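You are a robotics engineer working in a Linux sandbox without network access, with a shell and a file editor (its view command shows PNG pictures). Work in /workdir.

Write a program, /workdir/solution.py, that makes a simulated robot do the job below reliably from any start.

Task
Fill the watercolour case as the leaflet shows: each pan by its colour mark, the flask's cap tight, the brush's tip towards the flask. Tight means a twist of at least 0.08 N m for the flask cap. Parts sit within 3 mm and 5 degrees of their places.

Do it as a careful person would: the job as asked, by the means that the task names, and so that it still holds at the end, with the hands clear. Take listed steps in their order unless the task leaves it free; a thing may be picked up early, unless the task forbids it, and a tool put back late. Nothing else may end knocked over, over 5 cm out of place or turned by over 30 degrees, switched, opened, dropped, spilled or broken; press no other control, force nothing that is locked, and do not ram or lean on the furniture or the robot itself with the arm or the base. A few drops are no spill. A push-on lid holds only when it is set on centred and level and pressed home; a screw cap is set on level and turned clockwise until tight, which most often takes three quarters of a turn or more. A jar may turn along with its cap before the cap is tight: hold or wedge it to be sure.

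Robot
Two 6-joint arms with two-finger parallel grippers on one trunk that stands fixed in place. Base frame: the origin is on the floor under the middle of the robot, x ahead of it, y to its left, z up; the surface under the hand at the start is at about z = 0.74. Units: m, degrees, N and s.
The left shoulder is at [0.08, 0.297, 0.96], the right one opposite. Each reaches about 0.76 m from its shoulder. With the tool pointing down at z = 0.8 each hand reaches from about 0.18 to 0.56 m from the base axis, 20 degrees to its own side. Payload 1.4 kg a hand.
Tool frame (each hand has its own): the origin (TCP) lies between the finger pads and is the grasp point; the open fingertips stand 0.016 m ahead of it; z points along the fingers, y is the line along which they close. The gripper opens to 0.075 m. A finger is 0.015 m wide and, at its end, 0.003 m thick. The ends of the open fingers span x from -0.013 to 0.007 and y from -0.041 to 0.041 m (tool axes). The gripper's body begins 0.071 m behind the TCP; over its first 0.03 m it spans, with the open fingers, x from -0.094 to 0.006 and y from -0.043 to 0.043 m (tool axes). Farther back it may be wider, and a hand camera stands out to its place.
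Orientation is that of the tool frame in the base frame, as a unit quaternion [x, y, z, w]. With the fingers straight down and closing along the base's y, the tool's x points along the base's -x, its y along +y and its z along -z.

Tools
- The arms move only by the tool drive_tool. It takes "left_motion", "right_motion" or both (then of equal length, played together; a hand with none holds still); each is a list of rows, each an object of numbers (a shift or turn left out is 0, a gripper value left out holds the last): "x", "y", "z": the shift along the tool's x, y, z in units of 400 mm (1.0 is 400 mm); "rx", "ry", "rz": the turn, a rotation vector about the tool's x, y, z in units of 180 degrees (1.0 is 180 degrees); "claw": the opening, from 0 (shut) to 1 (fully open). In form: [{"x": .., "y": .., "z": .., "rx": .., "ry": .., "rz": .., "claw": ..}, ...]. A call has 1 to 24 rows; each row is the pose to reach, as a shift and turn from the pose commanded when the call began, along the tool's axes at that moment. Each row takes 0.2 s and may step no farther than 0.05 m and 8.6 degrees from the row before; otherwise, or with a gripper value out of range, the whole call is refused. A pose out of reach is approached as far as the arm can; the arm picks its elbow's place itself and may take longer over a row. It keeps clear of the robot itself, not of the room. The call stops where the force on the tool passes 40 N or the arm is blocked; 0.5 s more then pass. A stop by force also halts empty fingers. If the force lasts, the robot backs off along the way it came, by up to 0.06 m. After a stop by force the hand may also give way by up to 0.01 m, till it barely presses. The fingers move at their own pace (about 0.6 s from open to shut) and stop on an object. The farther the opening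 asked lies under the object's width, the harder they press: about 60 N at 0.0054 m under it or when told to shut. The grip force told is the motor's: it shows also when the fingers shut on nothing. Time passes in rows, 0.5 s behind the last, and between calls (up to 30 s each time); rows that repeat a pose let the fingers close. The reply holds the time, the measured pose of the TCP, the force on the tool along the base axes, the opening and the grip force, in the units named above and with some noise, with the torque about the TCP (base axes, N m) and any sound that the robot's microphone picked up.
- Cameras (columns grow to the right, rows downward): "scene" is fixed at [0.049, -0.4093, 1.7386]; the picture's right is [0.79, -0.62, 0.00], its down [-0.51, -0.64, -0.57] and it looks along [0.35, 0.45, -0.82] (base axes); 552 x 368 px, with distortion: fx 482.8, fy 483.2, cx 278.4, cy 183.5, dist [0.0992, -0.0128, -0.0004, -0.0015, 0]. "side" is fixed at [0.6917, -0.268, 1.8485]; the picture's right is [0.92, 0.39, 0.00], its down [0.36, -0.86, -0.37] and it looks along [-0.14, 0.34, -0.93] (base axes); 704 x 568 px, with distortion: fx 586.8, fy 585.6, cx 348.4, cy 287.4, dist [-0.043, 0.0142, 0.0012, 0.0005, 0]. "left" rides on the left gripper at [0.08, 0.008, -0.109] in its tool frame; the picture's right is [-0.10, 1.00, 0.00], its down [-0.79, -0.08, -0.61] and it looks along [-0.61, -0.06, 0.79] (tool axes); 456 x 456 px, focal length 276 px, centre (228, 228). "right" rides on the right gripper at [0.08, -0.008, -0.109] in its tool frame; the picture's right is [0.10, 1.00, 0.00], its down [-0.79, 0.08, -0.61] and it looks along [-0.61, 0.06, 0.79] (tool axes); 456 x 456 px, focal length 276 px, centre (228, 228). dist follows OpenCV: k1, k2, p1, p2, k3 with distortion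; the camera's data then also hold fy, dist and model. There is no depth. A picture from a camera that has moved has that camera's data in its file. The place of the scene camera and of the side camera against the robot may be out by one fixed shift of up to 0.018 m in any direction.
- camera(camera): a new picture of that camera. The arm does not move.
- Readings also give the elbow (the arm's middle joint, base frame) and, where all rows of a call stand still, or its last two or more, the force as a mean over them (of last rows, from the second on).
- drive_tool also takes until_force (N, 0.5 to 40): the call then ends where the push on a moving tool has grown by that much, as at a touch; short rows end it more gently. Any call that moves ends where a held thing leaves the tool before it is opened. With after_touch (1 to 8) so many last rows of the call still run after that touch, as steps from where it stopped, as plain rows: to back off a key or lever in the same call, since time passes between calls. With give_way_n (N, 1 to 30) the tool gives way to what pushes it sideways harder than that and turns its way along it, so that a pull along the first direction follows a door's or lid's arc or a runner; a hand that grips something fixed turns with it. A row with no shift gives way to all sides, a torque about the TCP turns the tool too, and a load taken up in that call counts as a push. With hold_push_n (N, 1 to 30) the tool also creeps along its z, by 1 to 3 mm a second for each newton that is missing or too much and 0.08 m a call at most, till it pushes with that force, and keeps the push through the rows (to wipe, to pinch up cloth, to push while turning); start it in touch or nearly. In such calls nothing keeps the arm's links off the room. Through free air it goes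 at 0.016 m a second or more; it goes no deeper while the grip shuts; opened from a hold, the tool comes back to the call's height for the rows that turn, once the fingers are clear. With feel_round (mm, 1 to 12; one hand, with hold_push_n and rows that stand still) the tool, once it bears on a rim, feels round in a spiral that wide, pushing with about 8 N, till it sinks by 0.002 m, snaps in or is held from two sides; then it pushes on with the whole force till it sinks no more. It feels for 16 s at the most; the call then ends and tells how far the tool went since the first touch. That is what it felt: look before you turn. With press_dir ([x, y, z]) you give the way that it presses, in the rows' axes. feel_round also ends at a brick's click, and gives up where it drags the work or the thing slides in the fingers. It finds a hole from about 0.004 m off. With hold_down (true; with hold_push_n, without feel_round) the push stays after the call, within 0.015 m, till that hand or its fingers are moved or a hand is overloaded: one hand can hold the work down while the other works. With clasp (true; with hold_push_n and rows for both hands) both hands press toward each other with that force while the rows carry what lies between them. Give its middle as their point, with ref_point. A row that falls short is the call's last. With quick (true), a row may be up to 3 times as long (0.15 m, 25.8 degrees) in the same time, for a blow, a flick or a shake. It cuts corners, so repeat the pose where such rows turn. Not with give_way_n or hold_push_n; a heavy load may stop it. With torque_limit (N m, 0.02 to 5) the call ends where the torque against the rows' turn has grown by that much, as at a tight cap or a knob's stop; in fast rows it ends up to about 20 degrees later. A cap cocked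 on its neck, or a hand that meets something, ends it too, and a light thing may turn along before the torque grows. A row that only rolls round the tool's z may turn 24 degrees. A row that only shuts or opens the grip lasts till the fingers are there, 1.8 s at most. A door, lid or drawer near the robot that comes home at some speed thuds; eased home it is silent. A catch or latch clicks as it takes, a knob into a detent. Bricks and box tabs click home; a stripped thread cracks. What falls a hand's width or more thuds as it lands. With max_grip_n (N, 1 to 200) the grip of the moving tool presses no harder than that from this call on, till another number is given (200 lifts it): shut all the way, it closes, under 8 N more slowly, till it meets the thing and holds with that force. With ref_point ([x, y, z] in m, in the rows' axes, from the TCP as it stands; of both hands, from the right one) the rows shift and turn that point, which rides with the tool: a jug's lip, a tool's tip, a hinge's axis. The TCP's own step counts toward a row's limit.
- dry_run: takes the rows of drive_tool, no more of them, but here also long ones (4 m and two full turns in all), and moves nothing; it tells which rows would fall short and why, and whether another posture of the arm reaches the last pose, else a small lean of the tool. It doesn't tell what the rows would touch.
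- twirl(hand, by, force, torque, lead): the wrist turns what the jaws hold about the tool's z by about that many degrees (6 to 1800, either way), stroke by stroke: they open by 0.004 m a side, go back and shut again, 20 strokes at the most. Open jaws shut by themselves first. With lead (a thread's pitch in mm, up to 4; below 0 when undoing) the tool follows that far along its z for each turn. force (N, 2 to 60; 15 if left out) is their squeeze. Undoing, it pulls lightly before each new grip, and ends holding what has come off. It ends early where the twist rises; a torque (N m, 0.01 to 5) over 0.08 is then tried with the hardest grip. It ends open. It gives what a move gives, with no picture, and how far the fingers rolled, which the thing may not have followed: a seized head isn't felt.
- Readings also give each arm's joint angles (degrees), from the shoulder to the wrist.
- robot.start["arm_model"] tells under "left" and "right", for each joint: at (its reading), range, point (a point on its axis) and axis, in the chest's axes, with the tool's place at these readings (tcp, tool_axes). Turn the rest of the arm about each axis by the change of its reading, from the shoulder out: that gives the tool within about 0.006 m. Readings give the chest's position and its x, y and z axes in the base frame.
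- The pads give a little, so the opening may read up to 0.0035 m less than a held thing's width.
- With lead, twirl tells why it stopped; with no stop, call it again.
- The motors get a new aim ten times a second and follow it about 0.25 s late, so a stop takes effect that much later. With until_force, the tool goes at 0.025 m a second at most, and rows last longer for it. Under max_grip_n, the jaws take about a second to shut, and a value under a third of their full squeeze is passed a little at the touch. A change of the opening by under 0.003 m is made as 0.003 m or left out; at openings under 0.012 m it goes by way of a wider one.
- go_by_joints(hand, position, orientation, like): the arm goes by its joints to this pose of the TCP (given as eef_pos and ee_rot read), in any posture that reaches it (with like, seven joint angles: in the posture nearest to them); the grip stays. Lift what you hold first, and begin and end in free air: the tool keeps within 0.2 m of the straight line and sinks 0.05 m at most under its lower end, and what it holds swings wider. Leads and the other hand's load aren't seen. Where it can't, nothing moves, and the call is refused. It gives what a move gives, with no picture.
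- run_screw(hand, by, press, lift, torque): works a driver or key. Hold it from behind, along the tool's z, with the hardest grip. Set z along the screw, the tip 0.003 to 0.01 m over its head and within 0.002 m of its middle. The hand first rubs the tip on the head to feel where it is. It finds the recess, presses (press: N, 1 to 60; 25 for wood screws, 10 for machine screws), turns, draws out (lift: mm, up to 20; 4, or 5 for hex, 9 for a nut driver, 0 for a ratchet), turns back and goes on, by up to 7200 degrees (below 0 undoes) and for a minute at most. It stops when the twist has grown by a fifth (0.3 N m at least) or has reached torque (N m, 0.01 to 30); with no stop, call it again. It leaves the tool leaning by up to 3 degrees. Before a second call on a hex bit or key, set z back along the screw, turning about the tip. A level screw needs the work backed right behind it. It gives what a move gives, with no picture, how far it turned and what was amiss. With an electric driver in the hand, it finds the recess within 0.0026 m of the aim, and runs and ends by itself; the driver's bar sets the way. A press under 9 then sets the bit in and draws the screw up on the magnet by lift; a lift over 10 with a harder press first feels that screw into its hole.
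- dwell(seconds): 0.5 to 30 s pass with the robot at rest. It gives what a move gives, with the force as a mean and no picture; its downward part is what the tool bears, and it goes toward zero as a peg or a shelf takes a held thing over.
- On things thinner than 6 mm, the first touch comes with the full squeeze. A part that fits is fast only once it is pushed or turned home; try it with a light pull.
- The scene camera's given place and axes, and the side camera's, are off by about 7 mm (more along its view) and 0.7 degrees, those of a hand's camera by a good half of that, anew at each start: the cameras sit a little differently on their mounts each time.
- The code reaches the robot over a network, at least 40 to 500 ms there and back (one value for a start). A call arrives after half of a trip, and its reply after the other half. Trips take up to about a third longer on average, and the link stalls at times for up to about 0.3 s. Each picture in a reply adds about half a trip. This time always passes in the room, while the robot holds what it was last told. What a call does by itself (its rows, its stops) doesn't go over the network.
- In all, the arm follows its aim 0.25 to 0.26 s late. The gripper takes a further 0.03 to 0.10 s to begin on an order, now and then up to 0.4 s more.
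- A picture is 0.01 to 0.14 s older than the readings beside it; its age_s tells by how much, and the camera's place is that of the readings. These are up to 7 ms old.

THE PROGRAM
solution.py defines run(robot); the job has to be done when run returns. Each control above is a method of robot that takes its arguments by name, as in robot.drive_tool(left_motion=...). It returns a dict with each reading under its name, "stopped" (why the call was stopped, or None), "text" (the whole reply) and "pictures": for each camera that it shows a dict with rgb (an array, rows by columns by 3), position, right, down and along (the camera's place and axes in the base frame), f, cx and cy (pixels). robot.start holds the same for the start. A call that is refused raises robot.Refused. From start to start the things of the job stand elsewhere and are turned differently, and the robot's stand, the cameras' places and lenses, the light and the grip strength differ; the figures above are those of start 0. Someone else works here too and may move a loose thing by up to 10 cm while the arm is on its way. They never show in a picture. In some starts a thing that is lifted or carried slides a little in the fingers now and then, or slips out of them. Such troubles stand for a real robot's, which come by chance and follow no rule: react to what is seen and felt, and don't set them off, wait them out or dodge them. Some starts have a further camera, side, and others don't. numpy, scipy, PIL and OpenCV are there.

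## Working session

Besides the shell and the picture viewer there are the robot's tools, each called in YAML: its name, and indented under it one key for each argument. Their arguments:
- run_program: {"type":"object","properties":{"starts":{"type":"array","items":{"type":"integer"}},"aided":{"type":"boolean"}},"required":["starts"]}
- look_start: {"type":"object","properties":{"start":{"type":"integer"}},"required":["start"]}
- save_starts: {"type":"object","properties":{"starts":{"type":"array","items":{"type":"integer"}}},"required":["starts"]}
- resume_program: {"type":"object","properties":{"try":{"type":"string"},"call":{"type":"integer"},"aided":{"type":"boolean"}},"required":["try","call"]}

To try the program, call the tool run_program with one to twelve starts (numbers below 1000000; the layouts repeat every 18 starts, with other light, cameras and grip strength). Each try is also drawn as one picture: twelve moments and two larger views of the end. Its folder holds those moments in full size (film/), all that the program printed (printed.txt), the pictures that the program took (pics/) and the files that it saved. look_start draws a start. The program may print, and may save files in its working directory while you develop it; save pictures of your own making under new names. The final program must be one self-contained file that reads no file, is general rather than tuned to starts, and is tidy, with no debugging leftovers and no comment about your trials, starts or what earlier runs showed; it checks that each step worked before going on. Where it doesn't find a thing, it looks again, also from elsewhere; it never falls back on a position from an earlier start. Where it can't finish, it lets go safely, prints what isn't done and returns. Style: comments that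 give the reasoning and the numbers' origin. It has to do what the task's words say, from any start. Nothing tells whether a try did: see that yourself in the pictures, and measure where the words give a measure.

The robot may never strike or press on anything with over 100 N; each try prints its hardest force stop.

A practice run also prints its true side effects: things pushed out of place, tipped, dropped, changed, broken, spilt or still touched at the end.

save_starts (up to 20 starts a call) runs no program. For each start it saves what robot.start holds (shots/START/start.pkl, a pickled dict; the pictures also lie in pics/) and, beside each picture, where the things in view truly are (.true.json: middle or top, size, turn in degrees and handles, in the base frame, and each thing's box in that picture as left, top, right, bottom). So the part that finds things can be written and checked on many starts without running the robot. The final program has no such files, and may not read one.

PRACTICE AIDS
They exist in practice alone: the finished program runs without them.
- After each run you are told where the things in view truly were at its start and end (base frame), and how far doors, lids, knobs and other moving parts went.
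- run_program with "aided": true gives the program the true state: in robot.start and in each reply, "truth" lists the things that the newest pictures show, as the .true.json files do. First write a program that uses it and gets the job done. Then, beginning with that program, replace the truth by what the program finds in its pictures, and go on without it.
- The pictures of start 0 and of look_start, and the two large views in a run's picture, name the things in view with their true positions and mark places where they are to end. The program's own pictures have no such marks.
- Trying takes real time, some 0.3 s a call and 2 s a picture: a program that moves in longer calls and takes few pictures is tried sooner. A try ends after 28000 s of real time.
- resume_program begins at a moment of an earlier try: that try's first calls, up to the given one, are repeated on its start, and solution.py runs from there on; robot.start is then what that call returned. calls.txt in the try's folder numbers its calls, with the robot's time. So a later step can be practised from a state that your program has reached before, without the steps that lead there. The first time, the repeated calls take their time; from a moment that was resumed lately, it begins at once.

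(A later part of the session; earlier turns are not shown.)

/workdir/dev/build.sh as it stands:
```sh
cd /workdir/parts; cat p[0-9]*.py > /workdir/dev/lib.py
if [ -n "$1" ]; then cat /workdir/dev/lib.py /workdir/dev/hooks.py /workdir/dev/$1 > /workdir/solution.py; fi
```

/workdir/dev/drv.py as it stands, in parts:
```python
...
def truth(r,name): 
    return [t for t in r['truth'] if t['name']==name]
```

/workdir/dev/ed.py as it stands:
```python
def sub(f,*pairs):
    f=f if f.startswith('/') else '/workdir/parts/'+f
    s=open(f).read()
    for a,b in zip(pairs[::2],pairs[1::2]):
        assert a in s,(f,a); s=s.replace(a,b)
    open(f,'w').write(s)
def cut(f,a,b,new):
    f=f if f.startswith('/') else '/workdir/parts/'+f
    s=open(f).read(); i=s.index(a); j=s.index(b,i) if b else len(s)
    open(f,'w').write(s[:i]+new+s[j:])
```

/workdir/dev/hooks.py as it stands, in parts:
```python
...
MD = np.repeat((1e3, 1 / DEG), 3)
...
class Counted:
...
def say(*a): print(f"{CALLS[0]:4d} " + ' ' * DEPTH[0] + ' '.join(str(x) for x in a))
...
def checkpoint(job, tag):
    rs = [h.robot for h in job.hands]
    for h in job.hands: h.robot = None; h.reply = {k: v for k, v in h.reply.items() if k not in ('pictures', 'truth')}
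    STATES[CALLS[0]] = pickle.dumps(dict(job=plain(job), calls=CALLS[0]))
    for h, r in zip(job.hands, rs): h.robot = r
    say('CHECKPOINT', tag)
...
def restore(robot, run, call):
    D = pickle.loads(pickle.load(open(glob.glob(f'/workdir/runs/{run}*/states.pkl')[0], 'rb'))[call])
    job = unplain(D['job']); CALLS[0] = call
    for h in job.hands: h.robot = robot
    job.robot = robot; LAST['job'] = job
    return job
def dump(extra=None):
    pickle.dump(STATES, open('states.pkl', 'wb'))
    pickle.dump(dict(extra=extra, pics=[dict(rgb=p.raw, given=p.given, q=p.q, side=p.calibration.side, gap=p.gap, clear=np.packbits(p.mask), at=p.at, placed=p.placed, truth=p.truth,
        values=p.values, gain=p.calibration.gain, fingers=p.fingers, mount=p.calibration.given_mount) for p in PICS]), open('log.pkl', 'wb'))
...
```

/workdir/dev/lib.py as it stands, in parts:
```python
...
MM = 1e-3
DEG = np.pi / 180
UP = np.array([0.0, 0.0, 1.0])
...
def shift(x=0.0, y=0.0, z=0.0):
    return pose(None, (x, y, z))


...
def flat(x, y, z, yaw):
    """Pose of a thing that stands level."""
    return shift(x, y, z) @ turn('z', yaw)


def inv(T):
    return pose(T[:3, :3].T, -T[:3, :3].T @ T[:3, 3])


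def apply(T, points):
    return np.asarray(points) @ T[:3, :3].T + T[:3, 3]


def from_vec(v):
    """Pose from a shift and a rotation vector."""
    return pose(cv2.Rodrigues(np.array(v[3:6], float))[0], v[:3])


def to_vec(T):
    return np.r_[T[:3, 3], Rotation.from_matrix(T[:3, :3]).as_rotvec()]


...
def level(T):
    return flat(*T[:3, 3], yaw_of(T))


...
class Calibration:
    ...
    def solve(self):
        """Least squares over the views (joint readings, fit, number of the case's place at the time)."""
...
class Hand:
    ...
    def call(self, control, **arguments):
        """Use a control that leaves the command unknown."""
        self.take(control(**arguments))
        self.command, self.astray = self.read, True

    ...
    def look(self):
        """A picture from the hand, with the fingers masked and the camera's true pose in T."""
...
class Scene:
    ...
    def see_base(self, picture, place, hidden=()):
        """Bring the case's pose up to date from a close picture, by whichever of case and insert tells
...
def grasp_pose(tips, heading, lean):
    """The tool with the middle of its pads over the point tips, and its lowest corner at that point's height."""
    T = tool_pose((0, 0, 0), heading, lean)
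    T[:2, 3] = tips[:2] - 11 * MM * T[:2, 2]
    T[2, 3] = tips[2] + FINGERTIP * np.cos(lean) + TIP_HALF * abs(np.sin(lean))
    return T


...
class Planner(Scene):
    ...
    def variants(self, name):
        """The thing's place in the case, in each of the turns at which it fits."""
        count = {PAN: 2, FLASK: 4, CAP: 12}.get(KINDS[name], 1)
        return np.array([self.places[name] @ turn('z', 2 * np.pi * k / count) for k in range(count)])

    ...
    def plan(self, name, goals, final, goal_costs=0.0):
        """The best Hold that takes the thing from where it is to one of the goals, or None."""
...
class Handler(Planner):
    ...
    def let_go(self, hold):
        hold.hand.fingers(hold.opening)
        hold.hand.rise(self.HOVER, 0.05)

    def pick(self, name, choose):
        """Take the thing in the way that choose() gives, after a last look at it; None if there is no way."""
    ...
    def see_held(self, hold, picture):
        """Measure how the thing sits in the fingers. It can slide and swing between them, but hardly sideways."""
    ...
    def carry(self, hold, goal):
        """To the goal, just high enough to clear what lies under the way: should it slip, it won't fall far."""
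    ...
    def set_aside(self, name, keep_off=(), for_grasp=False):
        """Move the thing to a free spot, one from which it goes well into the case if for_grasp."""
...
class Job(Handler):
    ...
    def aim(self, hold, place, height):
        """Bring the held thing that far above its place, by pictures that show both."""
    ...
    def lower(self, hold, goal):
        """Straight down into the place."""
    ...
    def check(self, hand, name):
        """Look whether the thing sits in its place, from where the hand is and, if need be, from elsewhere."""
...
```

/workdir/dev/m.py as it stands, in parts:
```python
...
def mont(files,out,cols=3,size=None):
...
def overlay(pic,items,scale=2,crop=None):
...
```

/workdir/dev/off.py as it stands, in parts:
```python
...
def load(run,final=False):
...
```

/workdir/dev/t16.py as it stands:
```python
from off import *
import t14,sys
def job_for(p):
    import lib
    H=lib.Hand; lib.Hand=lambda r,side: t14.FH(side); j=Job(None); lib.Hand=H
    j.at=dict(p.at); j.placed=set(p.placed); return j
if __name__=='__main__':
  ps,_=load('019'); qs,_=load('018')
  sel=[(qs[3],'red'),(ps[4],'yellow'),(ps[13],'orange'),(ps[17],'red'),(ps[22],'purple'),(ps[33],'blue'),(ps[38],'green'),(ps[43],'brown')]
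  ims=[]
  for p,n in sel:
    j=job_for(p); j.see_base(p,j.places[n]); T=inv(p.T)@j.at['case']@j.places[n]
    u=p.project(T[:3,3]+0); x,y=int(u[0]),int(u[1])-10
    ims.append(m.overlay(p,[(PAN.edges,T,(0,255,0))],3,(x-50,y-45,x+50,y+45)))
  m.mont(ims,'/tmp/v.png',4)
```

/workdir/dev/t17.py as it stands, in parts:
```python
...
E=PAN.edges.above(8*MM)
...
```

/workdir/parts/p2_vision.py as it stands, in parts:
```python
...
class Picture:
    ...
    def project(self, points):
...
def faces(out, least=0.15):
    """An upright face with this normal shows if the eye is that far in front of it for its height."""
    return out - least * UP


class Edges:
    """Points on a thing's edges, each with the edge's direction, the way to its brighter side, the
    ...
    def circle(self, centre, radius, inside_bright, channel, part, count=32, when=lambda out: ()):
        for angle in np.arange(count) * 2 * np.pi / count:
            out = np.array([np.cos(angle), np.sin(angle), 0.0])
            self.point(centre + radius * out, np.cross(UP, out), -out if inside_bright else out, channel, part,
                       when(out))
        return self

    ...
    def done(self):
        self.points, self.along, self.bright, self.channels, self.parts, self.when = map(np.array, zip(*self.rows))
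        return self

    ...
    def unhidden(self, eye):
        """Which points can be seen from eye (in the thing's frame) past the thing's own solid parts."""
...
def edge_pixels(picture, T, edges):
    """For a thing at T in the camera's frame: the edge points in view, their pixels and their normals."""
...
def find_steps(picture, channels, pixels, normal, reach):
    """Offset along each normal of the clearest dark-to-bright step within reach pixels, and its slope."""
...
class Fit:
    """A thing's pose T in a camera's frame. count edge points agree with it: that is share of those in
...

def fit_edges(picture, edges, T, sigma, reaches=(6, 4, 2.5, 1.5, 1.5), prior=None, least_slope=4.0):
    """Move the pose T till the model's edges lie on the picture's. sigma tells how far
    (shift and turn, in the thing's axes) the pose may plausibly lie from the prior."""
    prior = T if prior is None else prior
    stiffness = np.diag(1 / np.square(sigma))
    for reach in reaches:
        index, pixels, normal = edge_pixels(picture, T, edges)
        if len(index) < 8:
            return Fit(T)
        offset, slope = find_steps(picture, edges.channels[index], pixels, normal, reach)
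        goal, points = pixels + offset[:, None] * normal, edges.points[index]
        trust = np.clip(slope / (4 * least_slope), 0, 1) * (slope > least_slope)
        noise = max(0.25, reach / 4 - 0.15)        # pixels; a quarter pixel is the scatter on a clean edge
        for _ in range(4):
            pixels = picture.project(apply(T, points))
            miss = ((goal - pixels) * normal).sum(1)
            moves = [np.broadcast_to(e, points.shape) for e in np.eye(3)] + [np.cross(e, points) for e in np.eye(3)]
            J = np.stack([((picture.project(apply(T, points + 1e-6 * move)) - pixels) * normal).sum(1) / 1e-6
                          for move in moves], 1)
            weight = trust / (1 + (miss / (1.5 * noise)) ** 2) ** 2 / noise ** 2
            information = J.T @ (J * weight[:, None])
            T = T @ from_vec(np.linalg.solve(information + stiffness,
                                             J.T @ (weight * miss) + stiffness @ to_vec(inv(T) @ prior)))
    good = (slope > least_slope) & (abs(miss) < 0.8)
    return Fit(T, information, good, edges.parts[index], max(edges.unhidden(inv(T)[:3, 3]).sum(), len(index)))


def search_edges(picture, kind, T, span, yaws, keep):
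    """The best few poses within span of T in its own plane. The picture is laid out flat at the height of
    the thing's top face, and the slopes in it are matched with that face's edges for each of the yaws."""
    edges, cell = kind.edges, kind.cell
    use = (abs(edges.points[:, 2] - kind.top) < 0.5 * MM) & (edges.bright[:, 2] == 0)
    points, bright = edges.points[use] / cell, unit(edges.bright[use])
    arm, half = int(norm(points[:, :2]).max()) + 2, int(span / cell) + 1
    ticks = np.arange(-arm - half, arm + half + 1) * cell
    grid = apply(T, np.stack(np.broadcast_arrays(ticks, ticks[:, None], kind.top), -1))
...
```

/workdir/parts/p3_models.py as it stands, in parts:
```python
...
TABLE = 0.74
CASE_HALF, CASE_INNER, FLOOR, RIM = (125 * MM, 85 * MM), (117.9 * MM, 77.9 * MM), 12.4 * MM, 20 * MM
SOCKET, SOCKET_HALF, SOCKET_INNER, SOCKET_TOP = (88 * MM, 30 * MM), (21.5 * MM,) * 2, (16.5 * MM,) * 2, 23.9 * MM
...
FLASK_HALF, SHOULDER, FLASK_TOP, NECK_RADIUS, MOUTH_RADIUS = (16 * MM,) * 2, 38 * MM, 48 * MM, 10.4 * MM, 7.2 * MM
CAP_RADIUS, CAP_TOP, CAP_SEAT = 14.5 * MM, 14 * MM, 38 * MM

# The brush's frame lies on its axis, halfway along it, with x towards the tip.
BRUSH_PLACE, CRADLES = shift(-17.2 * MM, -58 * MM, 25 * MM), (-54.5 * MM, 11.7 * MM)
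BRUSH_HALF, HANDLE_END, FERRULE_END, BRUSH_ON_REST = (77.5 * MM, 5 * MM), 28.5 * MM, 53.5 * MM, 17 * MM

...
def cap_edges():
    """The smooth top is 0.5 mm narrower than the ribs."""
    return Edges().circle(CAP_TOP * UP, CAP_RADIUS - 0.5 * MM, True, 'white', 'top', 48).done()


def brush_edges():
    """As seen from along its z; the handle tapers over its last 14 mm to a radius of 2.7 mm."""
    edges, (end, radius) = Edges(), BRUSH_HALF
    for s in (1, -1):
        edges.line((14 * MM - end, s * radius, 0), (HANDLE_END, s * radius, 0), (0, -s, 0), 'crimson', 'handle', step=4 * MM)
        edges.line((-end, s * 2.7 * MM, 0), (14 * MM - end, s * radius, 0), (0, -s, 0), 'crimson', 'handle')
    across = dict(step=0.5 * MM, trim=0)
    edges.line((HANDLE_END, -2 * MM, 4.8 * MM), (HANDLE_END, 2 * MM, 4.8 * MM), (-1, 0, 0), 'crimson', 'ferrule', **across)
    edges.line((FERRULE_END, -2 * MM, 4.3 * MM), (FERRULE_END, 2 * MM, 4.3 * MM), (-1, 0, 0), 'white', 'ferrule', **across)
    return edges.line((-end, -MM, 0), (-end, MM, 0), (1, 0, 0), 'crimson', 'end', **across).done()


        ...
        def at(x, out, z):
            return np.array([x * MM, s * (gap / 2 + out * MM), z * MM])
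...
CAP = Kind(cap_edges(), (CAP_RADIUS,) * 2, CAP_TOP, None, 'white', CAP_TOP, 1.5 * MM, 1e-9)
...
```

```bash
cd /workdir/dev; python - <<'EOF'
from ed import *
cut('p2_vision.py','def fit_edges(','def search_edges','''def fit_edges(picture, edges, T, sigma, reaches=(6, 4, 2.5, 1.5, 1.5), prior=None, least_slope=4.0):
    """Move the pose T till the model's edges lie on the picture's. sigma tells how far (shift and turn, in
    the thing's axes) the pose may plausibly lie from the prior. Blur and shade make bright things look a
    fraction of a pixel larger or smaller, which must not pass for nearness: that is a seventh unknown."""
    prior, bloom = T if prior is None else prior, 0.0
    stiffness = np.diag(1 / np.square(np.r_[sigma, 0.15]))
    for reach in reaches:
        index, pixels, normal = edge_pixels(picture, T, edges)
        if len(index) < 8:
            return Fit(T)
        offset, slope = find_steps(picture, edges.channels[index], pixels, normal, reach)
        goal, points = pixels + offset[:, None] * normal, edges.points[index]
        trust = np.clip(slope / (4 * least_slope), 0, 1) * (slope > least_slope)
        noise = max(0.25, reach / 4 - 0.15)        # pixels; a quarter pixel is the scatter on a clean edge
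        for _ in range(4):
            pixels = picture.project(apply(T, points))
            miss = ((goal - pixels) * normal).sum(1) - bloom
            moves = [np.broadcast_to(e, points.shape) for e in np.eye(3)] + [np.cross(e, points) for e in np.eye(3)]
            J = np.stack([((picture.project(apply(T, points + 1e-6 * move)) - pixels) * normal).sum(1) / 1e-6
                          for move in moves] + [np.ones(len(points))], 1)
            weight = trust / (1 + (miss / (1.5 * noise)) ** 2) ** 2 / noise ** 2
            information = J.T @ (J * weight[:, None])
            step = np.linalg.solve(information + stiffness,
                                   J.T @ (weight * miss) + stiffness @ np.r_[to_vec(inv(T) @ prior), -bloom])
            T, bloom = T @ from_vec(step[:6]), bloom + step[6]
    good = (slope > least_slope) & (abs(miss) < 0.8)
    information = information[:6, :6] - np.outer(information[6, :6], information[6, :6]) / (information + stiffness)[6, 6]
    return Fit(T, information, good, edges.parts[index], max(edges.unhidden(inv(T)[:3, 3]).sum(), len(index)))


''')
sub('p3_models.py','shift(-17.2 * MM, -58 * MM, 25 * MM)','shift(-17 * MM, -58 * MM, 24 * MM)','28.5 * MM, 53.5 * MM, 17 * MM','27.8 * MM, 52 * MM, 17 * MM',
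'''radius of 2.7 mm."""
    edges, (end, radius) = Edges(), BRUSH_HALF
''','''radius of 2.7 mm. Its flanks
    are shaded, so that it looks 0.3 mm a side thinner than it is."""
    edges, end, radius = Edges(), BRUSH_HALF[0], BRUSH_HALF[1] - 0.3 * MM
''','(-end, -MM, 0), (-end, MM, 0)','(-end, -MM, 2.5 * MM), (-end, MM, 2.5 * MM)',
'14.5 * MM, 14 * MM, 38 * MM','14.5 * MM, 14 * MM, 44 * MM',
'''    return Edges().circle(CAP_TOP * UP, CAP_RADIUS - 0.5 * MM, True, 'white', 'top', 48).done()''',
'''    edges = Edges().circle(CAP_TOP * UP, CAP_RADIUS - 0.5 * MM, True, 'white', 'top', 48)
    return edges.circle(0 * UP, CAP_RADIUS - 0.2 * MM, True, 'white', 'foot', 48, lambda out: [faces(out, 0.3)]).done()''')
EOF
sh build.sh; python t17.py | grep -E "^018 3|^019 (4|9|13|17|22|33|38|43|50) " | cut -c1-330
cat > t20.py <<'EOF'
from t16 import *
ps,_=load('020'); E=CAP.edges; ims=[]
def offs(p,E,T):
    i,px,n=edge_pixels(p,T,E); o,s=find_steps(p,E.channels[i],px,n,2.5); z=apply(T,E.points[i])[:,2]
    eye=inv(T)[:3,3]; near=(E.points[i,:2]@eye[:2])>0
    lab=np.array([a+('N' if b else 'F') for a,b in zip(E.parts[i],near)])
    return {str(k):(round(float(np.median((o*z/276*1e3)[(lab==k)&(s>4)])),2),int(((lab==k)&(s>4)).sum()),int((lab==k).sum())) for k in sorted(set(lab))}
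for k,T in ((0,flat(.6147,-.2541,TABLE,0)),(42,None),(43,None),(44,None),(45,None),(46,None),(47,None),(48,None),(49,flat(.5291,-.1596,TABLE+.044,0))):
    p=ps[k]
    if T is None: T=ps[k+1].at['cap'] if k in(42,44) else None
    if T is None:
        q=ps[k]; C=p.T@inv(p.calibration.mount)
        T=level(C@shift(0,0,.0155+.0035)); T=flat(*T[:3,3],0)
        if k==43: T=flat(*(C@inv(grasp_pose(np.array([0,0,.0035]),0,20*DEG)))[:3,3],0)
    T=inv(p.T)@T
    g=search_edges(p,CAP,T,.01,[0.],1)
    f=fit_edges(p,E,g[0] if g else T,np.array([3*MM,3*MM,1.5*MM,.01,.01,.01]),(4,2.5,1.5,1.5))
    print(k,to_vec(inv(T)@f.T)*MD,f.count,round(f.share,2),offs(p,E,f.T))
    u=p.project(apply(f.T,np.array([0,0,.007]))).astype(int)
    ims.append(m.overlay(p,[(E,f.T,(0,0,255))],3,(max(u[0]-50,0),max(u[1]-50,0),max(u[0]-50,0)+100,max(u[1]-50,0)+100)))
m.mont(ims,'/tmp/v.png',5)
EOF
python t20.py 2>/dev/null
```

```text
018 3 yel12:27/0.40/0.40 d1.2 f37 t11 z-0 | ora12:46/0.69/0.68 d0.8 f55 t7 z5 | red12:47/0.71/0.69 d0.7 f54 t6 z4
019 4 yel0:52/0.95/0.95 d1.1 f53 t4 z1
019 9 yel0:66/0.97/0.97 d0.4 f65 t1 z0
019 13 yel0:68/1.00/1.00 d0.9 f66 t4 z-0 | ora0:68/1.00/1.00 d0.4 f68 t0 z0
019 17 yel0:58/0.85/0.85 d0.6 f54 t4 z-1 | ora0:68/1.00/1.00 d0.2 f67 t3 z-1 | red0:68/1.00/1.00 d1.0 f68 t1 z-1
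019 22 yel0:29/0.85/0.85 d0.7 f30 t2 z-1 | ora0:44/0.92/0.80 d0.4 f43 t1 z-1 | red0:49/0.89/0.89 d0.9 f47 t1 z-1 | pur0:54/0.98/0.98 d0.5 f54 t2 z-0
019 33 yel0:46/0.87/0.84 d1.1 f48 t4 z0 | ora0:0/0.00/0.00 d0.0 f0 t0 z0 | red0:42/0.93/0.76 d0.9 f44 t1 z-2 | pur0:54/0.98/0.98 d0.8 f53 t1 z-1 | blu0:68/1.00/1.00 d0.8 f68 t1 z0
019 38 yel0:66/0.97/0.97 d0.7 f57 t5 z0 | ora0:68/1.00/1.00 d0.4 f68 t4 z1 | red0:68/1.00/1.00 d0.2 f68 t4 z-0 | pur0:68/1.00/1.00 d0.0 f68 t2 z1 | blu0:60/1.00/0.88 d0.2 f60 t2 z-2 | gre0:68/1.00/1.00 d0.7 f68 t0 z0
019 43 yel0:66/0.97/0.97 d0.2 f67 t2 z1 | ora0:64/0.94/0.94 d0.5 f64 t1 z1 | red0:61/0.94/0.90 d0.7 f60 t1 z1 | pur0:29/1.00/0.62 d0.8 f32 t1 z0 | blu0:63/0.93/0.93 d0.6 f68 t4 z1 | gre0:66/1.00/0.97 d0.8 f66 t1 z-1 | bro0:67/1.00/0.99 d0.2 f67 t1 z-0
019 50 yel0:41/0.60/0.60 d0.5 f50 t4 z-3 | ora0:60/0.95/0.88 d0.4 f62 t5 z-4 | red0:21/1.00/0.31 d0.6 f21 t5 z-1 | pur0:65/0.96/0.96 d0.7 f64 t1 z-1 | blu0:59/0.87/0.87 d0.1 f59 t1 z-1 | gre0:67/0.99/0.99 d0.2 f68 t1 z-2 | bro0:65/1.00/0.96 d0.7 f65 t3 z-1 | bla0:67/0.99/0.99 d0.8 f67 t0 z-0
0 [ 4.11 -1.24 -0.76 -0.09  0.44  0.  ] 65 1.0 {'footN': (0.05, 17, 17), 'topF': (0.12, 24, 24), 'topN': (0.13, 24, 24)}
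42 [-0.22 -0.1   0.46 -0.12 -1.49 -0.  ] 46 0.72 {'footN': (1.35, 15, 16), 'topF': (-0.06, 24, 24), 'topN': (-0.12, 24, 24)}
43 [-9.64  6.3  -0.17  0.14 -0.01 -0.  ] 11 0.2 {'footN': (nan, 0, 17), 'topF': (-0.03, 6, 15), 'topN': (0.0, 13, 24)}
44 [ 0.28 -1.18 -2.52  0.31  0.38  0.  ] 54 0.95 {'footN': (0.13, 9, 9), 'topF': (0.16, 24, 24), 'topN': (0.13, 24, 24)}
45 [ 0.37  1.45  1.18 -0.58  0.22 -0.  ] 27 0.68 {'footN': (1.21, 11, 12), 'topF': (-0.05, 14, 14), 'topN': (-0.09, 14, 14)}
46 [ 3.79 -4.04 -0.92 -0.03  0.01 -0.  ] 14 0.34 {'footN': (1.02, 5, 11), 'topF': (0.4, 8, 14), 'topN': (0.03, 16, 16)}
47 [ 6.22  0.1  -1.01  0.01  0.    0.  ] 15 0.33 {'footN': (-0.15, 8, 12), 'topF': (-0.03, 11, 16), 'topN': (0.03, 15, 18)}
48 [ 4.52 -4.44 -0.74  0.04 -0.13  0.  ] 17 0.41 {'footN': (0.26, 5, 11), 'topF': (0.51, 10, 14), 'topN': (0.19, 16, 16)}
49 [-0.06  4.43  0.23 -1.44 -0.61 -0.  ] 44 0.75 {'footN': (1.03, 11, 11), 'topF': (-0.03, 24, 24), 'topN': (-0.08, 24, 24)}
```

View /tmp/v.png

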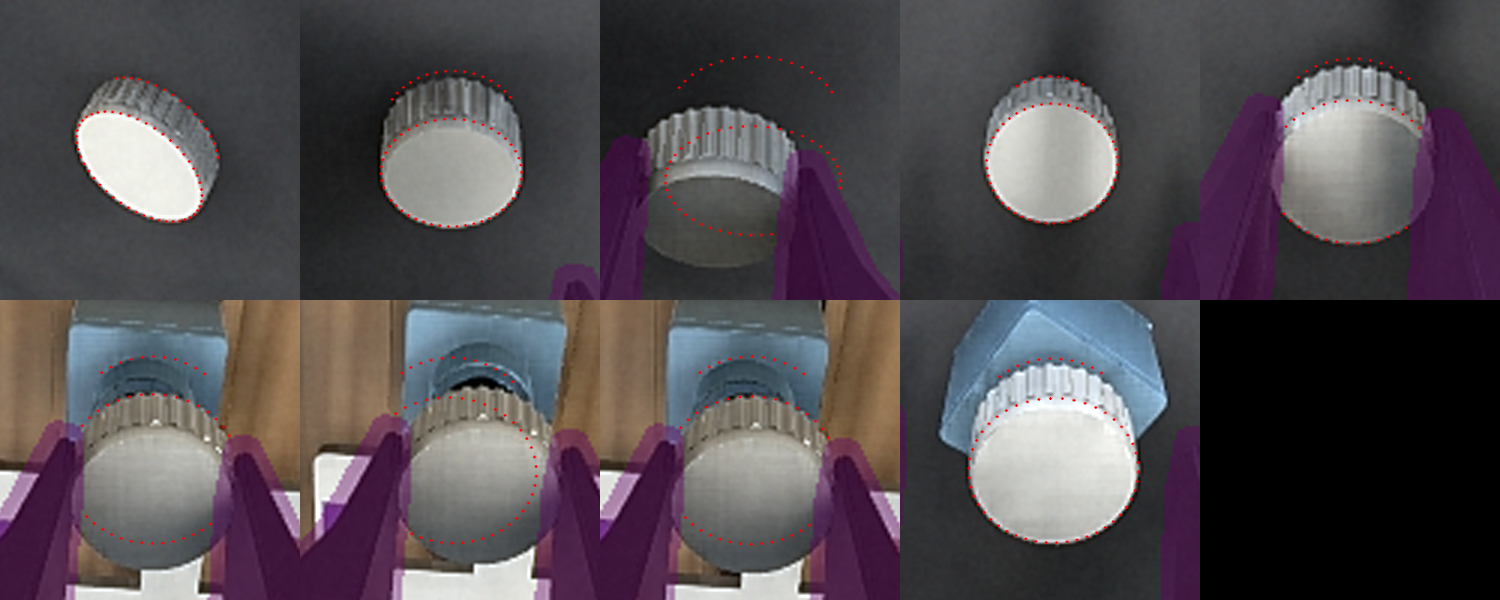

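```bash
cd /workdir/dev; python - <<'EOF'
from ed import *
sub('p3_models.py','''    """The smooth top is 0.5 mm narrower than the ribs."""
    edges = Edges().circle(CAP_TOP * UP, CAP_RADIUS - 0.5 * MM, True, 'white', 'top', 48)
''','''    """The outline only: on the near side the top's edge and the ribs' upper ends look alike. The smooth
    top is 0.5 mm narrower than the ribs."""
    edges = Edges().circle(CAP_TOP * UP, CAP_RADIUS - 0.5 * MM, True, 'white', 'top', 48, lambda out: [0.2 * UP - out])
''')
EOF
sh build.sh; sed -i 's/    g=search_edges(p,CAP,T,.01,\[0.\],1)/    g=search_edges(p,CAP,T,.01,[0.],1) if k not in (43,46,47,48) else []/' t20.py; python t20.py 2>/dev/null
cat > x6.py <<'EOF'
def run(robot):
    robot = Counted(robot)
    try:
        job = restore(robot, '020', 181)
        job.places['cap'] = shift(*SOCKET, FLOOR + CAP_SEAT)
        job.set_aside('cap', for_grasp=True)
        hold = job.pick('cap', lambda: job.plan('cap', job.at['case'] @ job.variants('cap'), True))
        hand, place = hold.hand, inv(job.at['case']) @ hold.goal
        job.carry(hold, shift(z=0.022) @ hold.goal); job.aim(hold, place, 0.022)
        checkpoint(job, 'over')
        for dx, dy in ((3, 0), (-3, 0), (0, 2), (2, 0), (-2, 0), (0, -1.5), (1, 0), (-1, 0), (0, 0), (0, 0), (0, 0), (0, 0)):
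            goal = job.at['case'] @ place
            ok = job.lower(hold, goal @ shift(dx * MM, dy * MM))
            p = hand.look(); job.see_held(hold, p); job.see_base(p, place)
            t = p.truth['things'] if isinstance(p.truth, dict) else p.truth
            say((dx, dy), to_vec(inv(job.at['case'] @ place) @ hold.pose) * MD, [(x['centre'], x['tilt'], x['yaw']) for x in t if 'flask' in x['name']], hand.reply[hand.side + '_ft_force'])
            if [x for x in t if x['name'] == 'flask cap'][0]['centre'][2] < .8045: break
            hand.move(shift(z=0.016) @ goal @ hold.grasp, speed=0.05)
        checkpoint(job, 'on')
        for k in range(2):
            hand.call(robot.twirl, hand=hand.side, by=540, force=15, torque=0.15, lead=3)
            p = hand.look(); t = p.truth['things'] if isinstance(p.truth, dict) else p.truth
            say(to_vec(inv(job.at['case'] @ place) @ hold.pose) * MD, [(x['centre'], x['tilt'], x['yaw']) for x in t if 'flask' in x['name'] or 'case' in x['name']])
        job.let_go(hold); job.check(hand, 'cap')
    finally: dump()
EOF
sh build.sh x6.py
```

```text
0 [ 4.29 -1.36 -0.98 -0.36  0.13  0.  ] 45 1.0 {'footN': (0.09, 17, 17), 'topF': (0.09, 24, 24), 'topN': (0.04, 4, 4)}
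42 [ 3.09  0.43 -2.24 -0.16  0.13  0.  ] 43 0.93 {'footN': (0.1, 17, 17), 'topF': (0.12, 24, 24), 'topN': (-0.45, 5, 5)}
43 [ 2.51  0.2  -0.88  0.08  0.2  -0.  ] 32 0.97 {'footN': (0.04, 18, 18), 'topF': (0.04, 14, 15)}
44 [ 0.32 -1.17 -2.48  0.09 -0.08 -0.  ] 39 0.93 {'footN': (0.15, 9, 9), 'topF': (0.13, 24, 24), 'topN': (0.11, 9, 9)}
45 [ 0.07 -1.77 -2.6   0.05 -0.03 -0.  ] 27 1.0 {'footN': (0.09, 13, 13), 'topF': (0.1, 14, 14)}
46 [-0.71  0.4  -0.32 -0.06  0.03  0.  ] 23 0.88 {'footN': (0.03, 11, 11), 'topF': (0.04, 15, 15)}
47 [-0.19  0.3   0.38  0.02 -0.02  0.  ] 23 0.85 {'footN': (-0.0, 13, 13), 'topF': (0.09, 14, 14)}
48 [-0.62  0.4  -0.33 -0.04  0.03  0.  ] 24 0.86 {'footN': (-0.0, 13, 13), 'topF': (0.09, 15, 15)}
49 [ 1.21  2.69 -2.33 -0.03  0.19 -0.  ] 41 0.93 {'footN': (0.08, 13, 13), 'topF': (0.06, 24, 24), 'topN': (-0.48, 7, 7)}
```

resume_program:
  try: "runs/020_start0"
  call: 181
  aided: true

```text
start 0: the program ran to its end; ended at 454 s after 90 calls; force stops 0; side effects: none; picture: runs/021_start0/film.png
truly, at the start (base frame, m): watercolour case middle [0.559, 0.084, 0.752], turned -81.0 degrees; pan insert middle [0.685, 0.38, 0.751], turned -135.0 degrees; paint pan middle [0.43, -0.175, 0.747], turned -92.0 degrees; paint pan middle [0.343, 0.266, 0.747], turned -132.0 degrees; paint pan middle [0.479, 0.376, 0.747], turned 111.0 degrees; paint pan middle [0.485, -0.216, 0.747], turned 139.0 degrees; paint pan middle [0.38, 0.209, 0.747], turned 167.0 degrees; paint pan middle [0.415, -0.031, 0.747], turned 119.0 degrees; paint pan middle [0.399, -0.229, 0.747], turned 82.0 degrees; paint pan middle [0.449, 0.323, 0.747], turned 117.0 degrees; water flask middle [0.551, -0.118, 0.764], turned 71.0 degrees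; wash brush middle [0.641, -0.135, 0.757], turned -53.0 degrees; flask cap middle [0.622, -0.259, 0.747], turned 102.0 degrees
truly, at the end (base frame, m): watercolour case middle [0.418, 0.024, 0.752], turned -50.0 degrees; pan insert middle [0.413, 0.059, 0.763], turned -50.0 degrees; paint pan middle [0.43, -0.175, 0.747], turned -92.0 degrees; paint pan middle [0.343, 0.266, 0.747], turned -132.0 degrees; paint pan middle [0.479, 0.376, 0.747], turned 111.0 degrees; paint pan middle [0.485, -0.216, 0.747], turned 139.0 degrees; paint pan middle [0.38, 0.209, 0.747], turned 167.0 degrees; paint pan middle [0.306, -0.115, 0.747], turned -60.0 degrees; paint pan middle [0.399, -0.229, 0.747], turned 82.0 degrees; paint pan middle [0.449, 0.323, 0.747], turned 117.0 degrees; water flask middle [0.497, -0.026, 0.778], turned 130.0 degrees; wash brush middle [0.641, -0.135, 0.757], turned -53.0 degrees; flask cap middle [0.494, -0.028, 0.805], turned -36.0 degrees; brush rest middle [0.636, -0.128, 0.748], turned -53.0 degrees; leaflet middle [0.853, 0.01, 0.873], turned -97.0 degrees
ft_mean force: [0.32, 0.22, 0.06]
left_moment: [-0.01, 0.03, 0.02]
left_finger_gap: 0.0151
left_finger_force: 0.2
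left_joint angles: [-50.0, 3.9, 0.0, 95.2, 77.1, 88.6, -3.1]
left_elbow: [0.0848, 0.329, 1.223]
right_eef_pos: [0.4972, -0.0248, 0.8194]
right_ee_rot: [0.901, -0.435, -0.003, -0.012]
right_ft_force: [2.3, 4.1, 3.9]
right_mean force: [2.16, 2.73, 3.65]
right_moment: [-0.07, 0.08, -0.05]
right_finger_gap: 0.0275
right_finger_force: 19.1
right_joint angles: [36.8, 63.9, 0.0, 43.4, 71.5, 89.1, -91.7]
right_elbow: [0.266, -0.1461, 1.0759]
chest position: [-0.0001, 0.0003, 0.9598]
chest axes: [[1.0, 0.0, 0.0001], [0.0, 1.0, 0.0], [-0.0001, 0.0, 1.0]]
fingers rolled: 0.0
strokes: 0
stopped: the wrist has no room to roll {'stopped': 'the wrist has no room to roll', 't': 441.4, 'fingers rolled': 0.0, 'strokes': 0}
 263 [ 1.   0.1  2.6  0.3  0.3 -0.2] [([0.418, 0.024, 0.752], 0, -50.0), ([0.498, -0.024, 0.776], 1, 130.0), ([0.498, -0.025, 0.803], 1, -36.0)]
 264 STOPPED twirl the wrist has no room to roll
 264 t: 444.1
left_eef_pos: [0.2295, 0.4994, 1.0013]
left_ee_rot: [-0.398, 0.917, 0.004, 0.035]
left_ft_force: [-0.8, 0.2, 0.5]
left_mean force: [0.28, 0.47, 0.18]
left_moment: [0.05, 0.0, 0.06]
left_finger_gap: 0.0151
left_finger_force: 0.0
left_joint angles: [-50.0, 3.9, 0.0, 95.2, 77.1, 88.6, -3.1]
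left_elbow: [0.084, 0.3288, 1.223]
right_eef_pos: [0.4971, -0.0248, 0.8194]
right_ee_rot: [0.901, -0.435, -0.003, -0.012]
right_ft_force: [2.5, 2.7, 2.5]
right_mean force: [2.18, 2.45, 3.77]
right_moment: [-0.11, 0.11, -0.01]
right_finger_gap: 0.0275
right_finger_force: 18.2
right_joint angles: [36.8, 63.9, 0.0, 43.4, 71.5, 89.1, -91.7]
right_elbow: [0.266, -0.1461, 1.0759]
chest position: [-0.0001, 0.0003, 0.9598]
chest axes: [[1.0, 0.0, 0.0001], [0.0, 1.0, 0.0], [-0.0001, 0.0, 1.0]]
fingers rolled: 0.0
strokes: 0
stopped: the wrist has no room to roll {'stopped': 'the wrist has no room to roll', 't': 444.1, 'fingers rolled': 0.0, 'strokes': 0}
 265 [ 1.1  0.1  2.6  0.3  0.3 -0.2] [([0.418, 0.024, 0.752], 0, -50.0), ([0.498, -0.024, 0.776], 0, 130.0), ([0.498, -0.025, 0.803], 1, -36.0)]
 269  see_base p17 (88.0,30.0,-683.6,0.0) = True (413.5,24.4,-0.5,-49.1)true(418,24,0,-50,t0)
 269  sits p17 cap = False fit4/0.11 [ 0.5 -0.2 -0.1  0.   0.  -0. ] true(494,-28,56,-36,t8)
 271  see_base p18 (88.0,30.0,-683.6,0.0) = True (413.9,26.1,-2.0,-49.2)true(418,24,0,-50,t0)
 271  sits p18 cap = False fit14/0.31 [-0.3  0.6  0.3  0.  -0.   0. ] true(494,-28,56,-36,t8)
```

```bash
cd /workdir; cut -c1-220 runs/021*/printed.txt | grep -v "^left_\|^right_\|^chest" | head -90; python - <<'EOF'
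import pickle
s=pickle.load(open('shots/0/start.pkl','rb'))
for j in s['arm_model']['right']['joints'] if 'joints' in s['arm_model']['right'] else [s['arm_model']['right']]: print(j)
EOF
```

```text
 181 > set_aside cap
 181  > pick cap 
 183    see p0 cap 20.0m 209.4m = True (617.9,-254.5,-1.9,4.9)true(622,-259,0,102,t0)
 186    settle right (614.2,-254.9,18.7,4.9) = 0.6m [ 0.5 -0.1  0.1]
 187    close_on <cap right w29 lean20 c4.3 gap27.5> = True 
 189    see_held <cap right w29 lean20 c4.3 gap27.5> p1 = fit34/1.00 [-0.8 -0.3  0.3  0.  -0.8  0. ]
 189  < pick = <cap right w29 lean20 c4.3 gap27.5> 
 190   carry <cap right w29 lean20 c4.3 gap27.5> (530.0,-280.0,20.0,0.0) = True 
 193 < set_aside = True 
 193 > pick cap 
 195   see p2 cap 20.0m 209.4m = True (529.3,-277.2,-0.3,-1.3)true(533,-281,0,98,t0)
 196   settle right (529.3,-277.2,19.2,0.0) = 0.5m [-0.2 -0.4  0.2]
 197   close_on <cap right w29 lean0 c2.7 gap27.3> = True 
 199   see_held <cap right w29 lean0 c2.7 gap27.3> p3 = fit26/1.00 [-0.4  1.2  2.1  0.2 -0.1 -0. ]
 199 < pick = <cap right w29 lean0 c2.7 gap27.3> 
 202  carry <cap right w29 lean0 c2.7 gap27.0> (492.1,-20.2,77.7,-139.1) = True 
 203  see_held <cap right w29 lean0 c2.7 gap27.0> p4 = fit21/0.81 [ 0.1 -1.3 -2.  -0.1  0.   0. ]
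 203  see_base p4 (88.0,30.0,-683.6,-90.0) = True (412.4,25.9,-0.0,-48.9)true(419,24,0,-50,t0)
 203  aim <cap right w29 lean0 c2.7 gap27.0> (88.0,30.0,-683.6,-90.0) 22.0m = True 
 203 CHECKPOINT over
 205  settle right (490.5,-22.0,82.9,-7.6) 1.0m = 0.9m [ 0.4 -0.3 -0.7]
 206  lower <cap right w29 lean0 c2.7 gap27.0> (490.6,-22.6,56.4,-138.9) = False [-0.4  1.4  5.   0.2  0.4 -0. ]
 207  see_held <cap right w29 lean0 c2.7 gap27.0> p5 = fit25/0.96 [ 0.  -0.2 -0.2 -0.2  0.  -0. ]
 207  see_base p5 (88.0,30.0,-683.6,-90.0) = True (413.0,25.1,-1.0,-49.0)true(419,24,0,-50,t0)
 207 (3, 0) [2.2 0.5 6.2 0.4 0.4 0.2] [([0.498, -0.023, 0.776], 0, 129.0), ([0.497, -0.026, 0.807], 1, -36.0)] [0.3, 0.7, 4.5]
 212  settle right (495.4,-19.0,81.6,154.7) 1.0m = 1.5m [1.3 0.8 0.2]
 213  lower <cap right w29 lean0 c2.7 gap27.0> (495.6,-19.7,55.4,-139.0) = False [-1.6  1.1  6.4  0.2  0.8 -0.1]
 214  see_held <cap right w29 lean0 c2.7 gap27.0> p6 = fit22/0.85 [ 0.   0.2  0.2  0.1 -0.   0. ]
 214  see_base p6 (88.0,30.0,-683.6,-90.0) = True (413.3,24.8,-1.1,-49.1)true(419,24,0,-50,t0)
 214 (-3, 0) [-4.6  0.4  6.2  0.1  0.8 -0.1] [([0.498, -0.023, 0.776], 0, 129.0), ([0.502, -0.021, 0.807], 1, -36.0)] [-3.7, -2.4, 3.0]
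 217  settle right (494.8,-23.0,81.8,-134.0) 1.0m = 0.8m [ 0.6  0.6 -0. ]
 218  lower <cap right w29 lean0 c2.7 gap27.0> (495.0,-23.5,55.3,-139.1) = False [-1.1 -0.1  6.   0.4  0.5  0.1]
 219  see_held <cap right w29 lean0 c2.7 gap27.0> p7 = fit23/0.88 [-0.1 -0.1 -0.2  0.   0.  -0. ]
 219  see_base p7 (88.0,30.0,-683.6,-90.0) = True (413.9,24.7,-1.0,-49.1)true(419,24,0,-50,t0)
 219 (0, 2) [-0.7  1.6  6.1  0.3  0.5  0.1] [([0.499, -0.024, 0.776], 0, 129.0), ([0.501, -0.024, 0.807], 1, -36.0)] [3.8, 4.1, 7.2]
 222  settle right (492.5,-22.7,81.7,-129.2) 1.0m = 0.8m [-0.3 -0.2  0.7]
 223  lower <cap right w29 lean0 c2.7 gap27.0> (492.6,-23.5,55.4,-139.1) = False [-0.   0.6  5.8  0.2  0.3 -0. ]
 224  see_held <cap right w29 lean0 c2.7 gap27.0> p8 = fit24/0.92 [ 0.1  0.   0.  -0.  -0.   0. ]
 224  see_base p8 (88.0,30.0,-683.6,-90.0) = True (413.3,25.1,-1.5,-49.0)true(419,24,0,-50,t0)
 224 (2, 0) [ 1.9  1.2  6.3  0.2  0.3 -0.1] [([0.499, -0.024, 0.776], 0, 130.0), ([0.498, -0.026, 0.807], 1, -36.0)] [-2.4, -1.2, 4.6]
 229  settle right (495.0,-19.7,81.2,-120.1) 1.0m = 1.5m [1.2 0.7 0.6]
 230  lower <cap right w29 lean0 c2.7 gap27.0> (495.2,-20.4,54.9,-139.0) = False [-2.   0.3  7.1  0.4  0.5  0. ]
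 231  see_held <cap right w29 lean0 c2.7 gap27.0> p9 = fit22/0.85 [-0.  -0.   0.  -0.2  0.  -0. ]
 231  see_base p9 (88.0,30.0,-683.6,-90.0) = True (413.0,25.3,-0.8,-49.0)true(419,24,0,-50,t0)
 231 (-2, 0) [-3.9  0.7  6.4  0.6  0.5  0. ] [([0.499, -0.024, 0.776], 0, 130.0), ([0.503, -0.023, 0.807], 1, -36.0)] [-0.1, -0.3, 3.0]
 236  settle right (492.4,-19.7,82.0,143.9) 1.0m = 0.7m [0.5 0.5 0. ]
 237  lower <cap right w29 lean0 c2.7 gap27.0> (492.5,-20.3,55.6,-139.0) = False [-1.1  2.1  5.8  0.2  0.8 -0.2]
 238  see_held <cap right w29 lean0 c2.7 gap27.0> p10 = fit25/0.96 [-0.1  0.  -0.   0.2 -0.   0. ]
 238  see_base p10 (88.0,30.0,-683.6,-90.0) = True (413.2,25.1,-1.1,-49.1)true(419,24,0,-50,t0)
 238 (0, -1.5) [-1.2  0.2  6.2  0.   0.8 -0.2] [([0.499, -0.024, 0.776], 0, 130.0), ([0.5, -0.023, 0.807], 1, -36.0)] [-2.4, -2.3, 3.8]
 241  settle right (492.7,-21.7,81.6,176.3) 1.0m = 0.9m [-0.2 -0.9 -0. ]
 242  lower <cap right w29 lean0 c2.7 gap27.0> (492.8,-22.4,55.3,-139.1) = False [ 0.4  1.   6.   0.5  0.3 -0.1]
 243  see_held <cap right w29 lean0 c2.7 gap27.0> p11 = fit26/1.00 [ 0.1 -0.  -0.   0.   0.   0. ]
 243  see_base p11 (88.0,30.0,-683.6,-90.0) = True (413.3,25.0,-1.3,-49.0)true(419,24,0,-50,t0)
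 243 (1, 0) [ 1.5  0.9  6.2  0.5  0.3 -0.1] [([0.499, -0.024, 0.776], 0, 130.0), ([0.498, -0.025, 0.807], 0, -36.0)] [0.0, 0.2, 6.0]
 248  settle right (494.3,-20.4,81.4,166.8) 1.0m = 1.9m [1.6 0.9 0.6]
 249  lower <cap right w29 lean0 c2.7 gap27.0> (494.4,-21.1,55.1,-139.0) = False [-2.6  1.   6.7  0.2  0.9 -0.1]
 250  see_held <cap right w29 lean0 c2.7 gap27.0> p12 = fit25/0.96 [-0.   0.   0.  -0.1 -0.  -0. ]
 250  see_base p12 (88.0,30.0,-683.6,-90.0) = True (413.2,24.5,-0.9,-49.1)true(419,24,0,-50,t0)
 250 (-1, 0) [-4.1  0.6  6.2  0.3  0.9 -0. ] [([0.499, -0.024, 0.776], 0, 130.0), ([0.502, -0.022, 0.807], 1, -36.0)] [-4.3, -2.5, 2.8]
 252  settle right (493.3,-21.7,81.8,147.4) 1.0m = 0.5m [-0.1 -0.4 -0.2]
 253  lower <cap right w29 lean0 c2.7 gap27.0> (493.5,-22.3,55.5,-139.1) = False [ 0.1  0.1  5.9  0.2  0.3 -0.1]
 254  see_held <cap right w29 lean0 c2.7 gap27.0> p13 = fit25/0.96 [-0.  -0.  -0.   0.1  0.   0. ]
 254  see_base p13 (88.0,30.0,-683.6,-90.0) = True (413.7,24.7,-1.1,-49.1)true(419,24,0,-50,t0)
 254 (0, 0) [ 0.5 -0.2  6.1  0.1  0.2 -0.1] [([0.499, -0.024, 0.776], 1, 130.0), ([0.498, -0.024, 0.807], 1, -36.0)] [4.2, 4.1, 7.0]
 259  settle right (493.8,-21.6,81.7,170.8) 1.0m = 4.1m [-0.6  0.6  4. ]
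 260  lower <cap right w29 lean0 c2.7 gap27.0> (493.9,-22.3,55.3,-139.1) = True [ 0.5  0.3  3.3  0.3  0.1 -0.1]
 261  see_held <cap right w29 lean0 c2.7 gap27.0> p14 = fit24/0.92 [-0.   0.1  0.2 -0.1 -0.  -0. ]
 261  see_base p14 (88.0,30.0,-683.6,-90.0) = True (413.9,24.7,-0.7,-49.1)true(418,24,0,-50,t0)
 261 (0, 0) [ 0.8  0.   2.7  0.4  0.1 -0.1] [([0.498, -0.024, 0.776], 0, 130.0), ([0.498, -0.025, 0.803], 0, -36.0)] [5.6, 5.4, 4.6]
 261 CHECKPOINT on
 262 STOPPED twirl the wrist has no room to roll
 262 t: 441.4
fingers rolled: 0.0
strokes: 0
stopped: the wrist has no room to roll {'stopped': 'the wrist has no room to roll', 't': 441.4, 'fingers rolled': 0.0, 'strokes': 0}
 263 [ 1.   0.1  2.6  0.3  0.3 -0.2] [([0.418, 0.024, 0.752], 0, -50.0), ([0.498, -0.024, 0.776], 1, 130.0), ([0.498, -0.025, 0.803], 1, -36.0)]
 264 STOPPED twirl the wrist has no room to roll
 264 t: 444.1
fingers rolled: 0.0
strokes: 0
stopped: the wrist has no room to roll {'stopped': 'the wrist has no room to roll', 't': 444.1, 'fingers rolled': 0.0, 'strokes': 0}
 265 [ 1.1  0.1  2.6  0.3  0.3 -0.2] [([0.418, 0.024, 0.752], 0, -50.0), ([0.498, -0.024, 0.776], 0, 130.0), ([0.498, -0.025, 0.803], 1, -36.0)]
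 269  see_base p17 (88.0,30.0,-683.6,0.0) = True (413.5,24.4,-0.5,-49.1)true(418,24,0,-50,t0)
 269  sits p17 cap = False fit4/0.11 [ 0.5 -0.2 -0.1  0.   0.  -0. ] true(494,-28,56,-36,t8)
 271  see_base p18 (88.0,30.0,-683.6,0.0) = True (413.9,26.1,-2.0,-49.2)true(418,24,0,-50,t0)
 271  sits p18 cap = False fit14/0.31 [-0.3  0.6  0.3  0.  -0.   0. ] true(494,-28,56,-36,t8)
{'at': [-21.39, 6.36, 0.0, 103.69, 69.99, 90.68, -21.26], 'range': [[-148.0, 173.0], [-88.0, 118.0], [0.0, 0.0], [2.0, 175.0], [-88.0, 88.0], [2.0, 178.0], [-118.0, 118.0]], 'point': [[0.06, -0.3, -0.0409], [0.0786, -0.3073, 0.0], [0.0786, -0.3073, 0.0], [0.1058, -0.3179, 0.2624], [0.3393, -0.4094, 0.2348], [0.376, -0.4238, 0.1607], [0.3391, -0.4098, 0.1255]], 'axis': [[0.0, 0.0, 1.0], [0.3648, 0.9311, 0.0], [0.0, 0.0, 0.0], [0.3648, 0.9311, 0.0], [0.3648, 0.9311, 0.0], [-0.9311, 0.3648, 0.0007], [-0.005, -0.0108, -0.9999]], 'slides': [False, False, False, False, False, False, False], 'tcp': [0.2944, -0.4111, -0.0053], 'tool_axes': [[-1.0, 0.0024, 0.0049], [0.0023, 0.9999, -0.0108], [-0.005, -0.0108, -0.9999]]}
```

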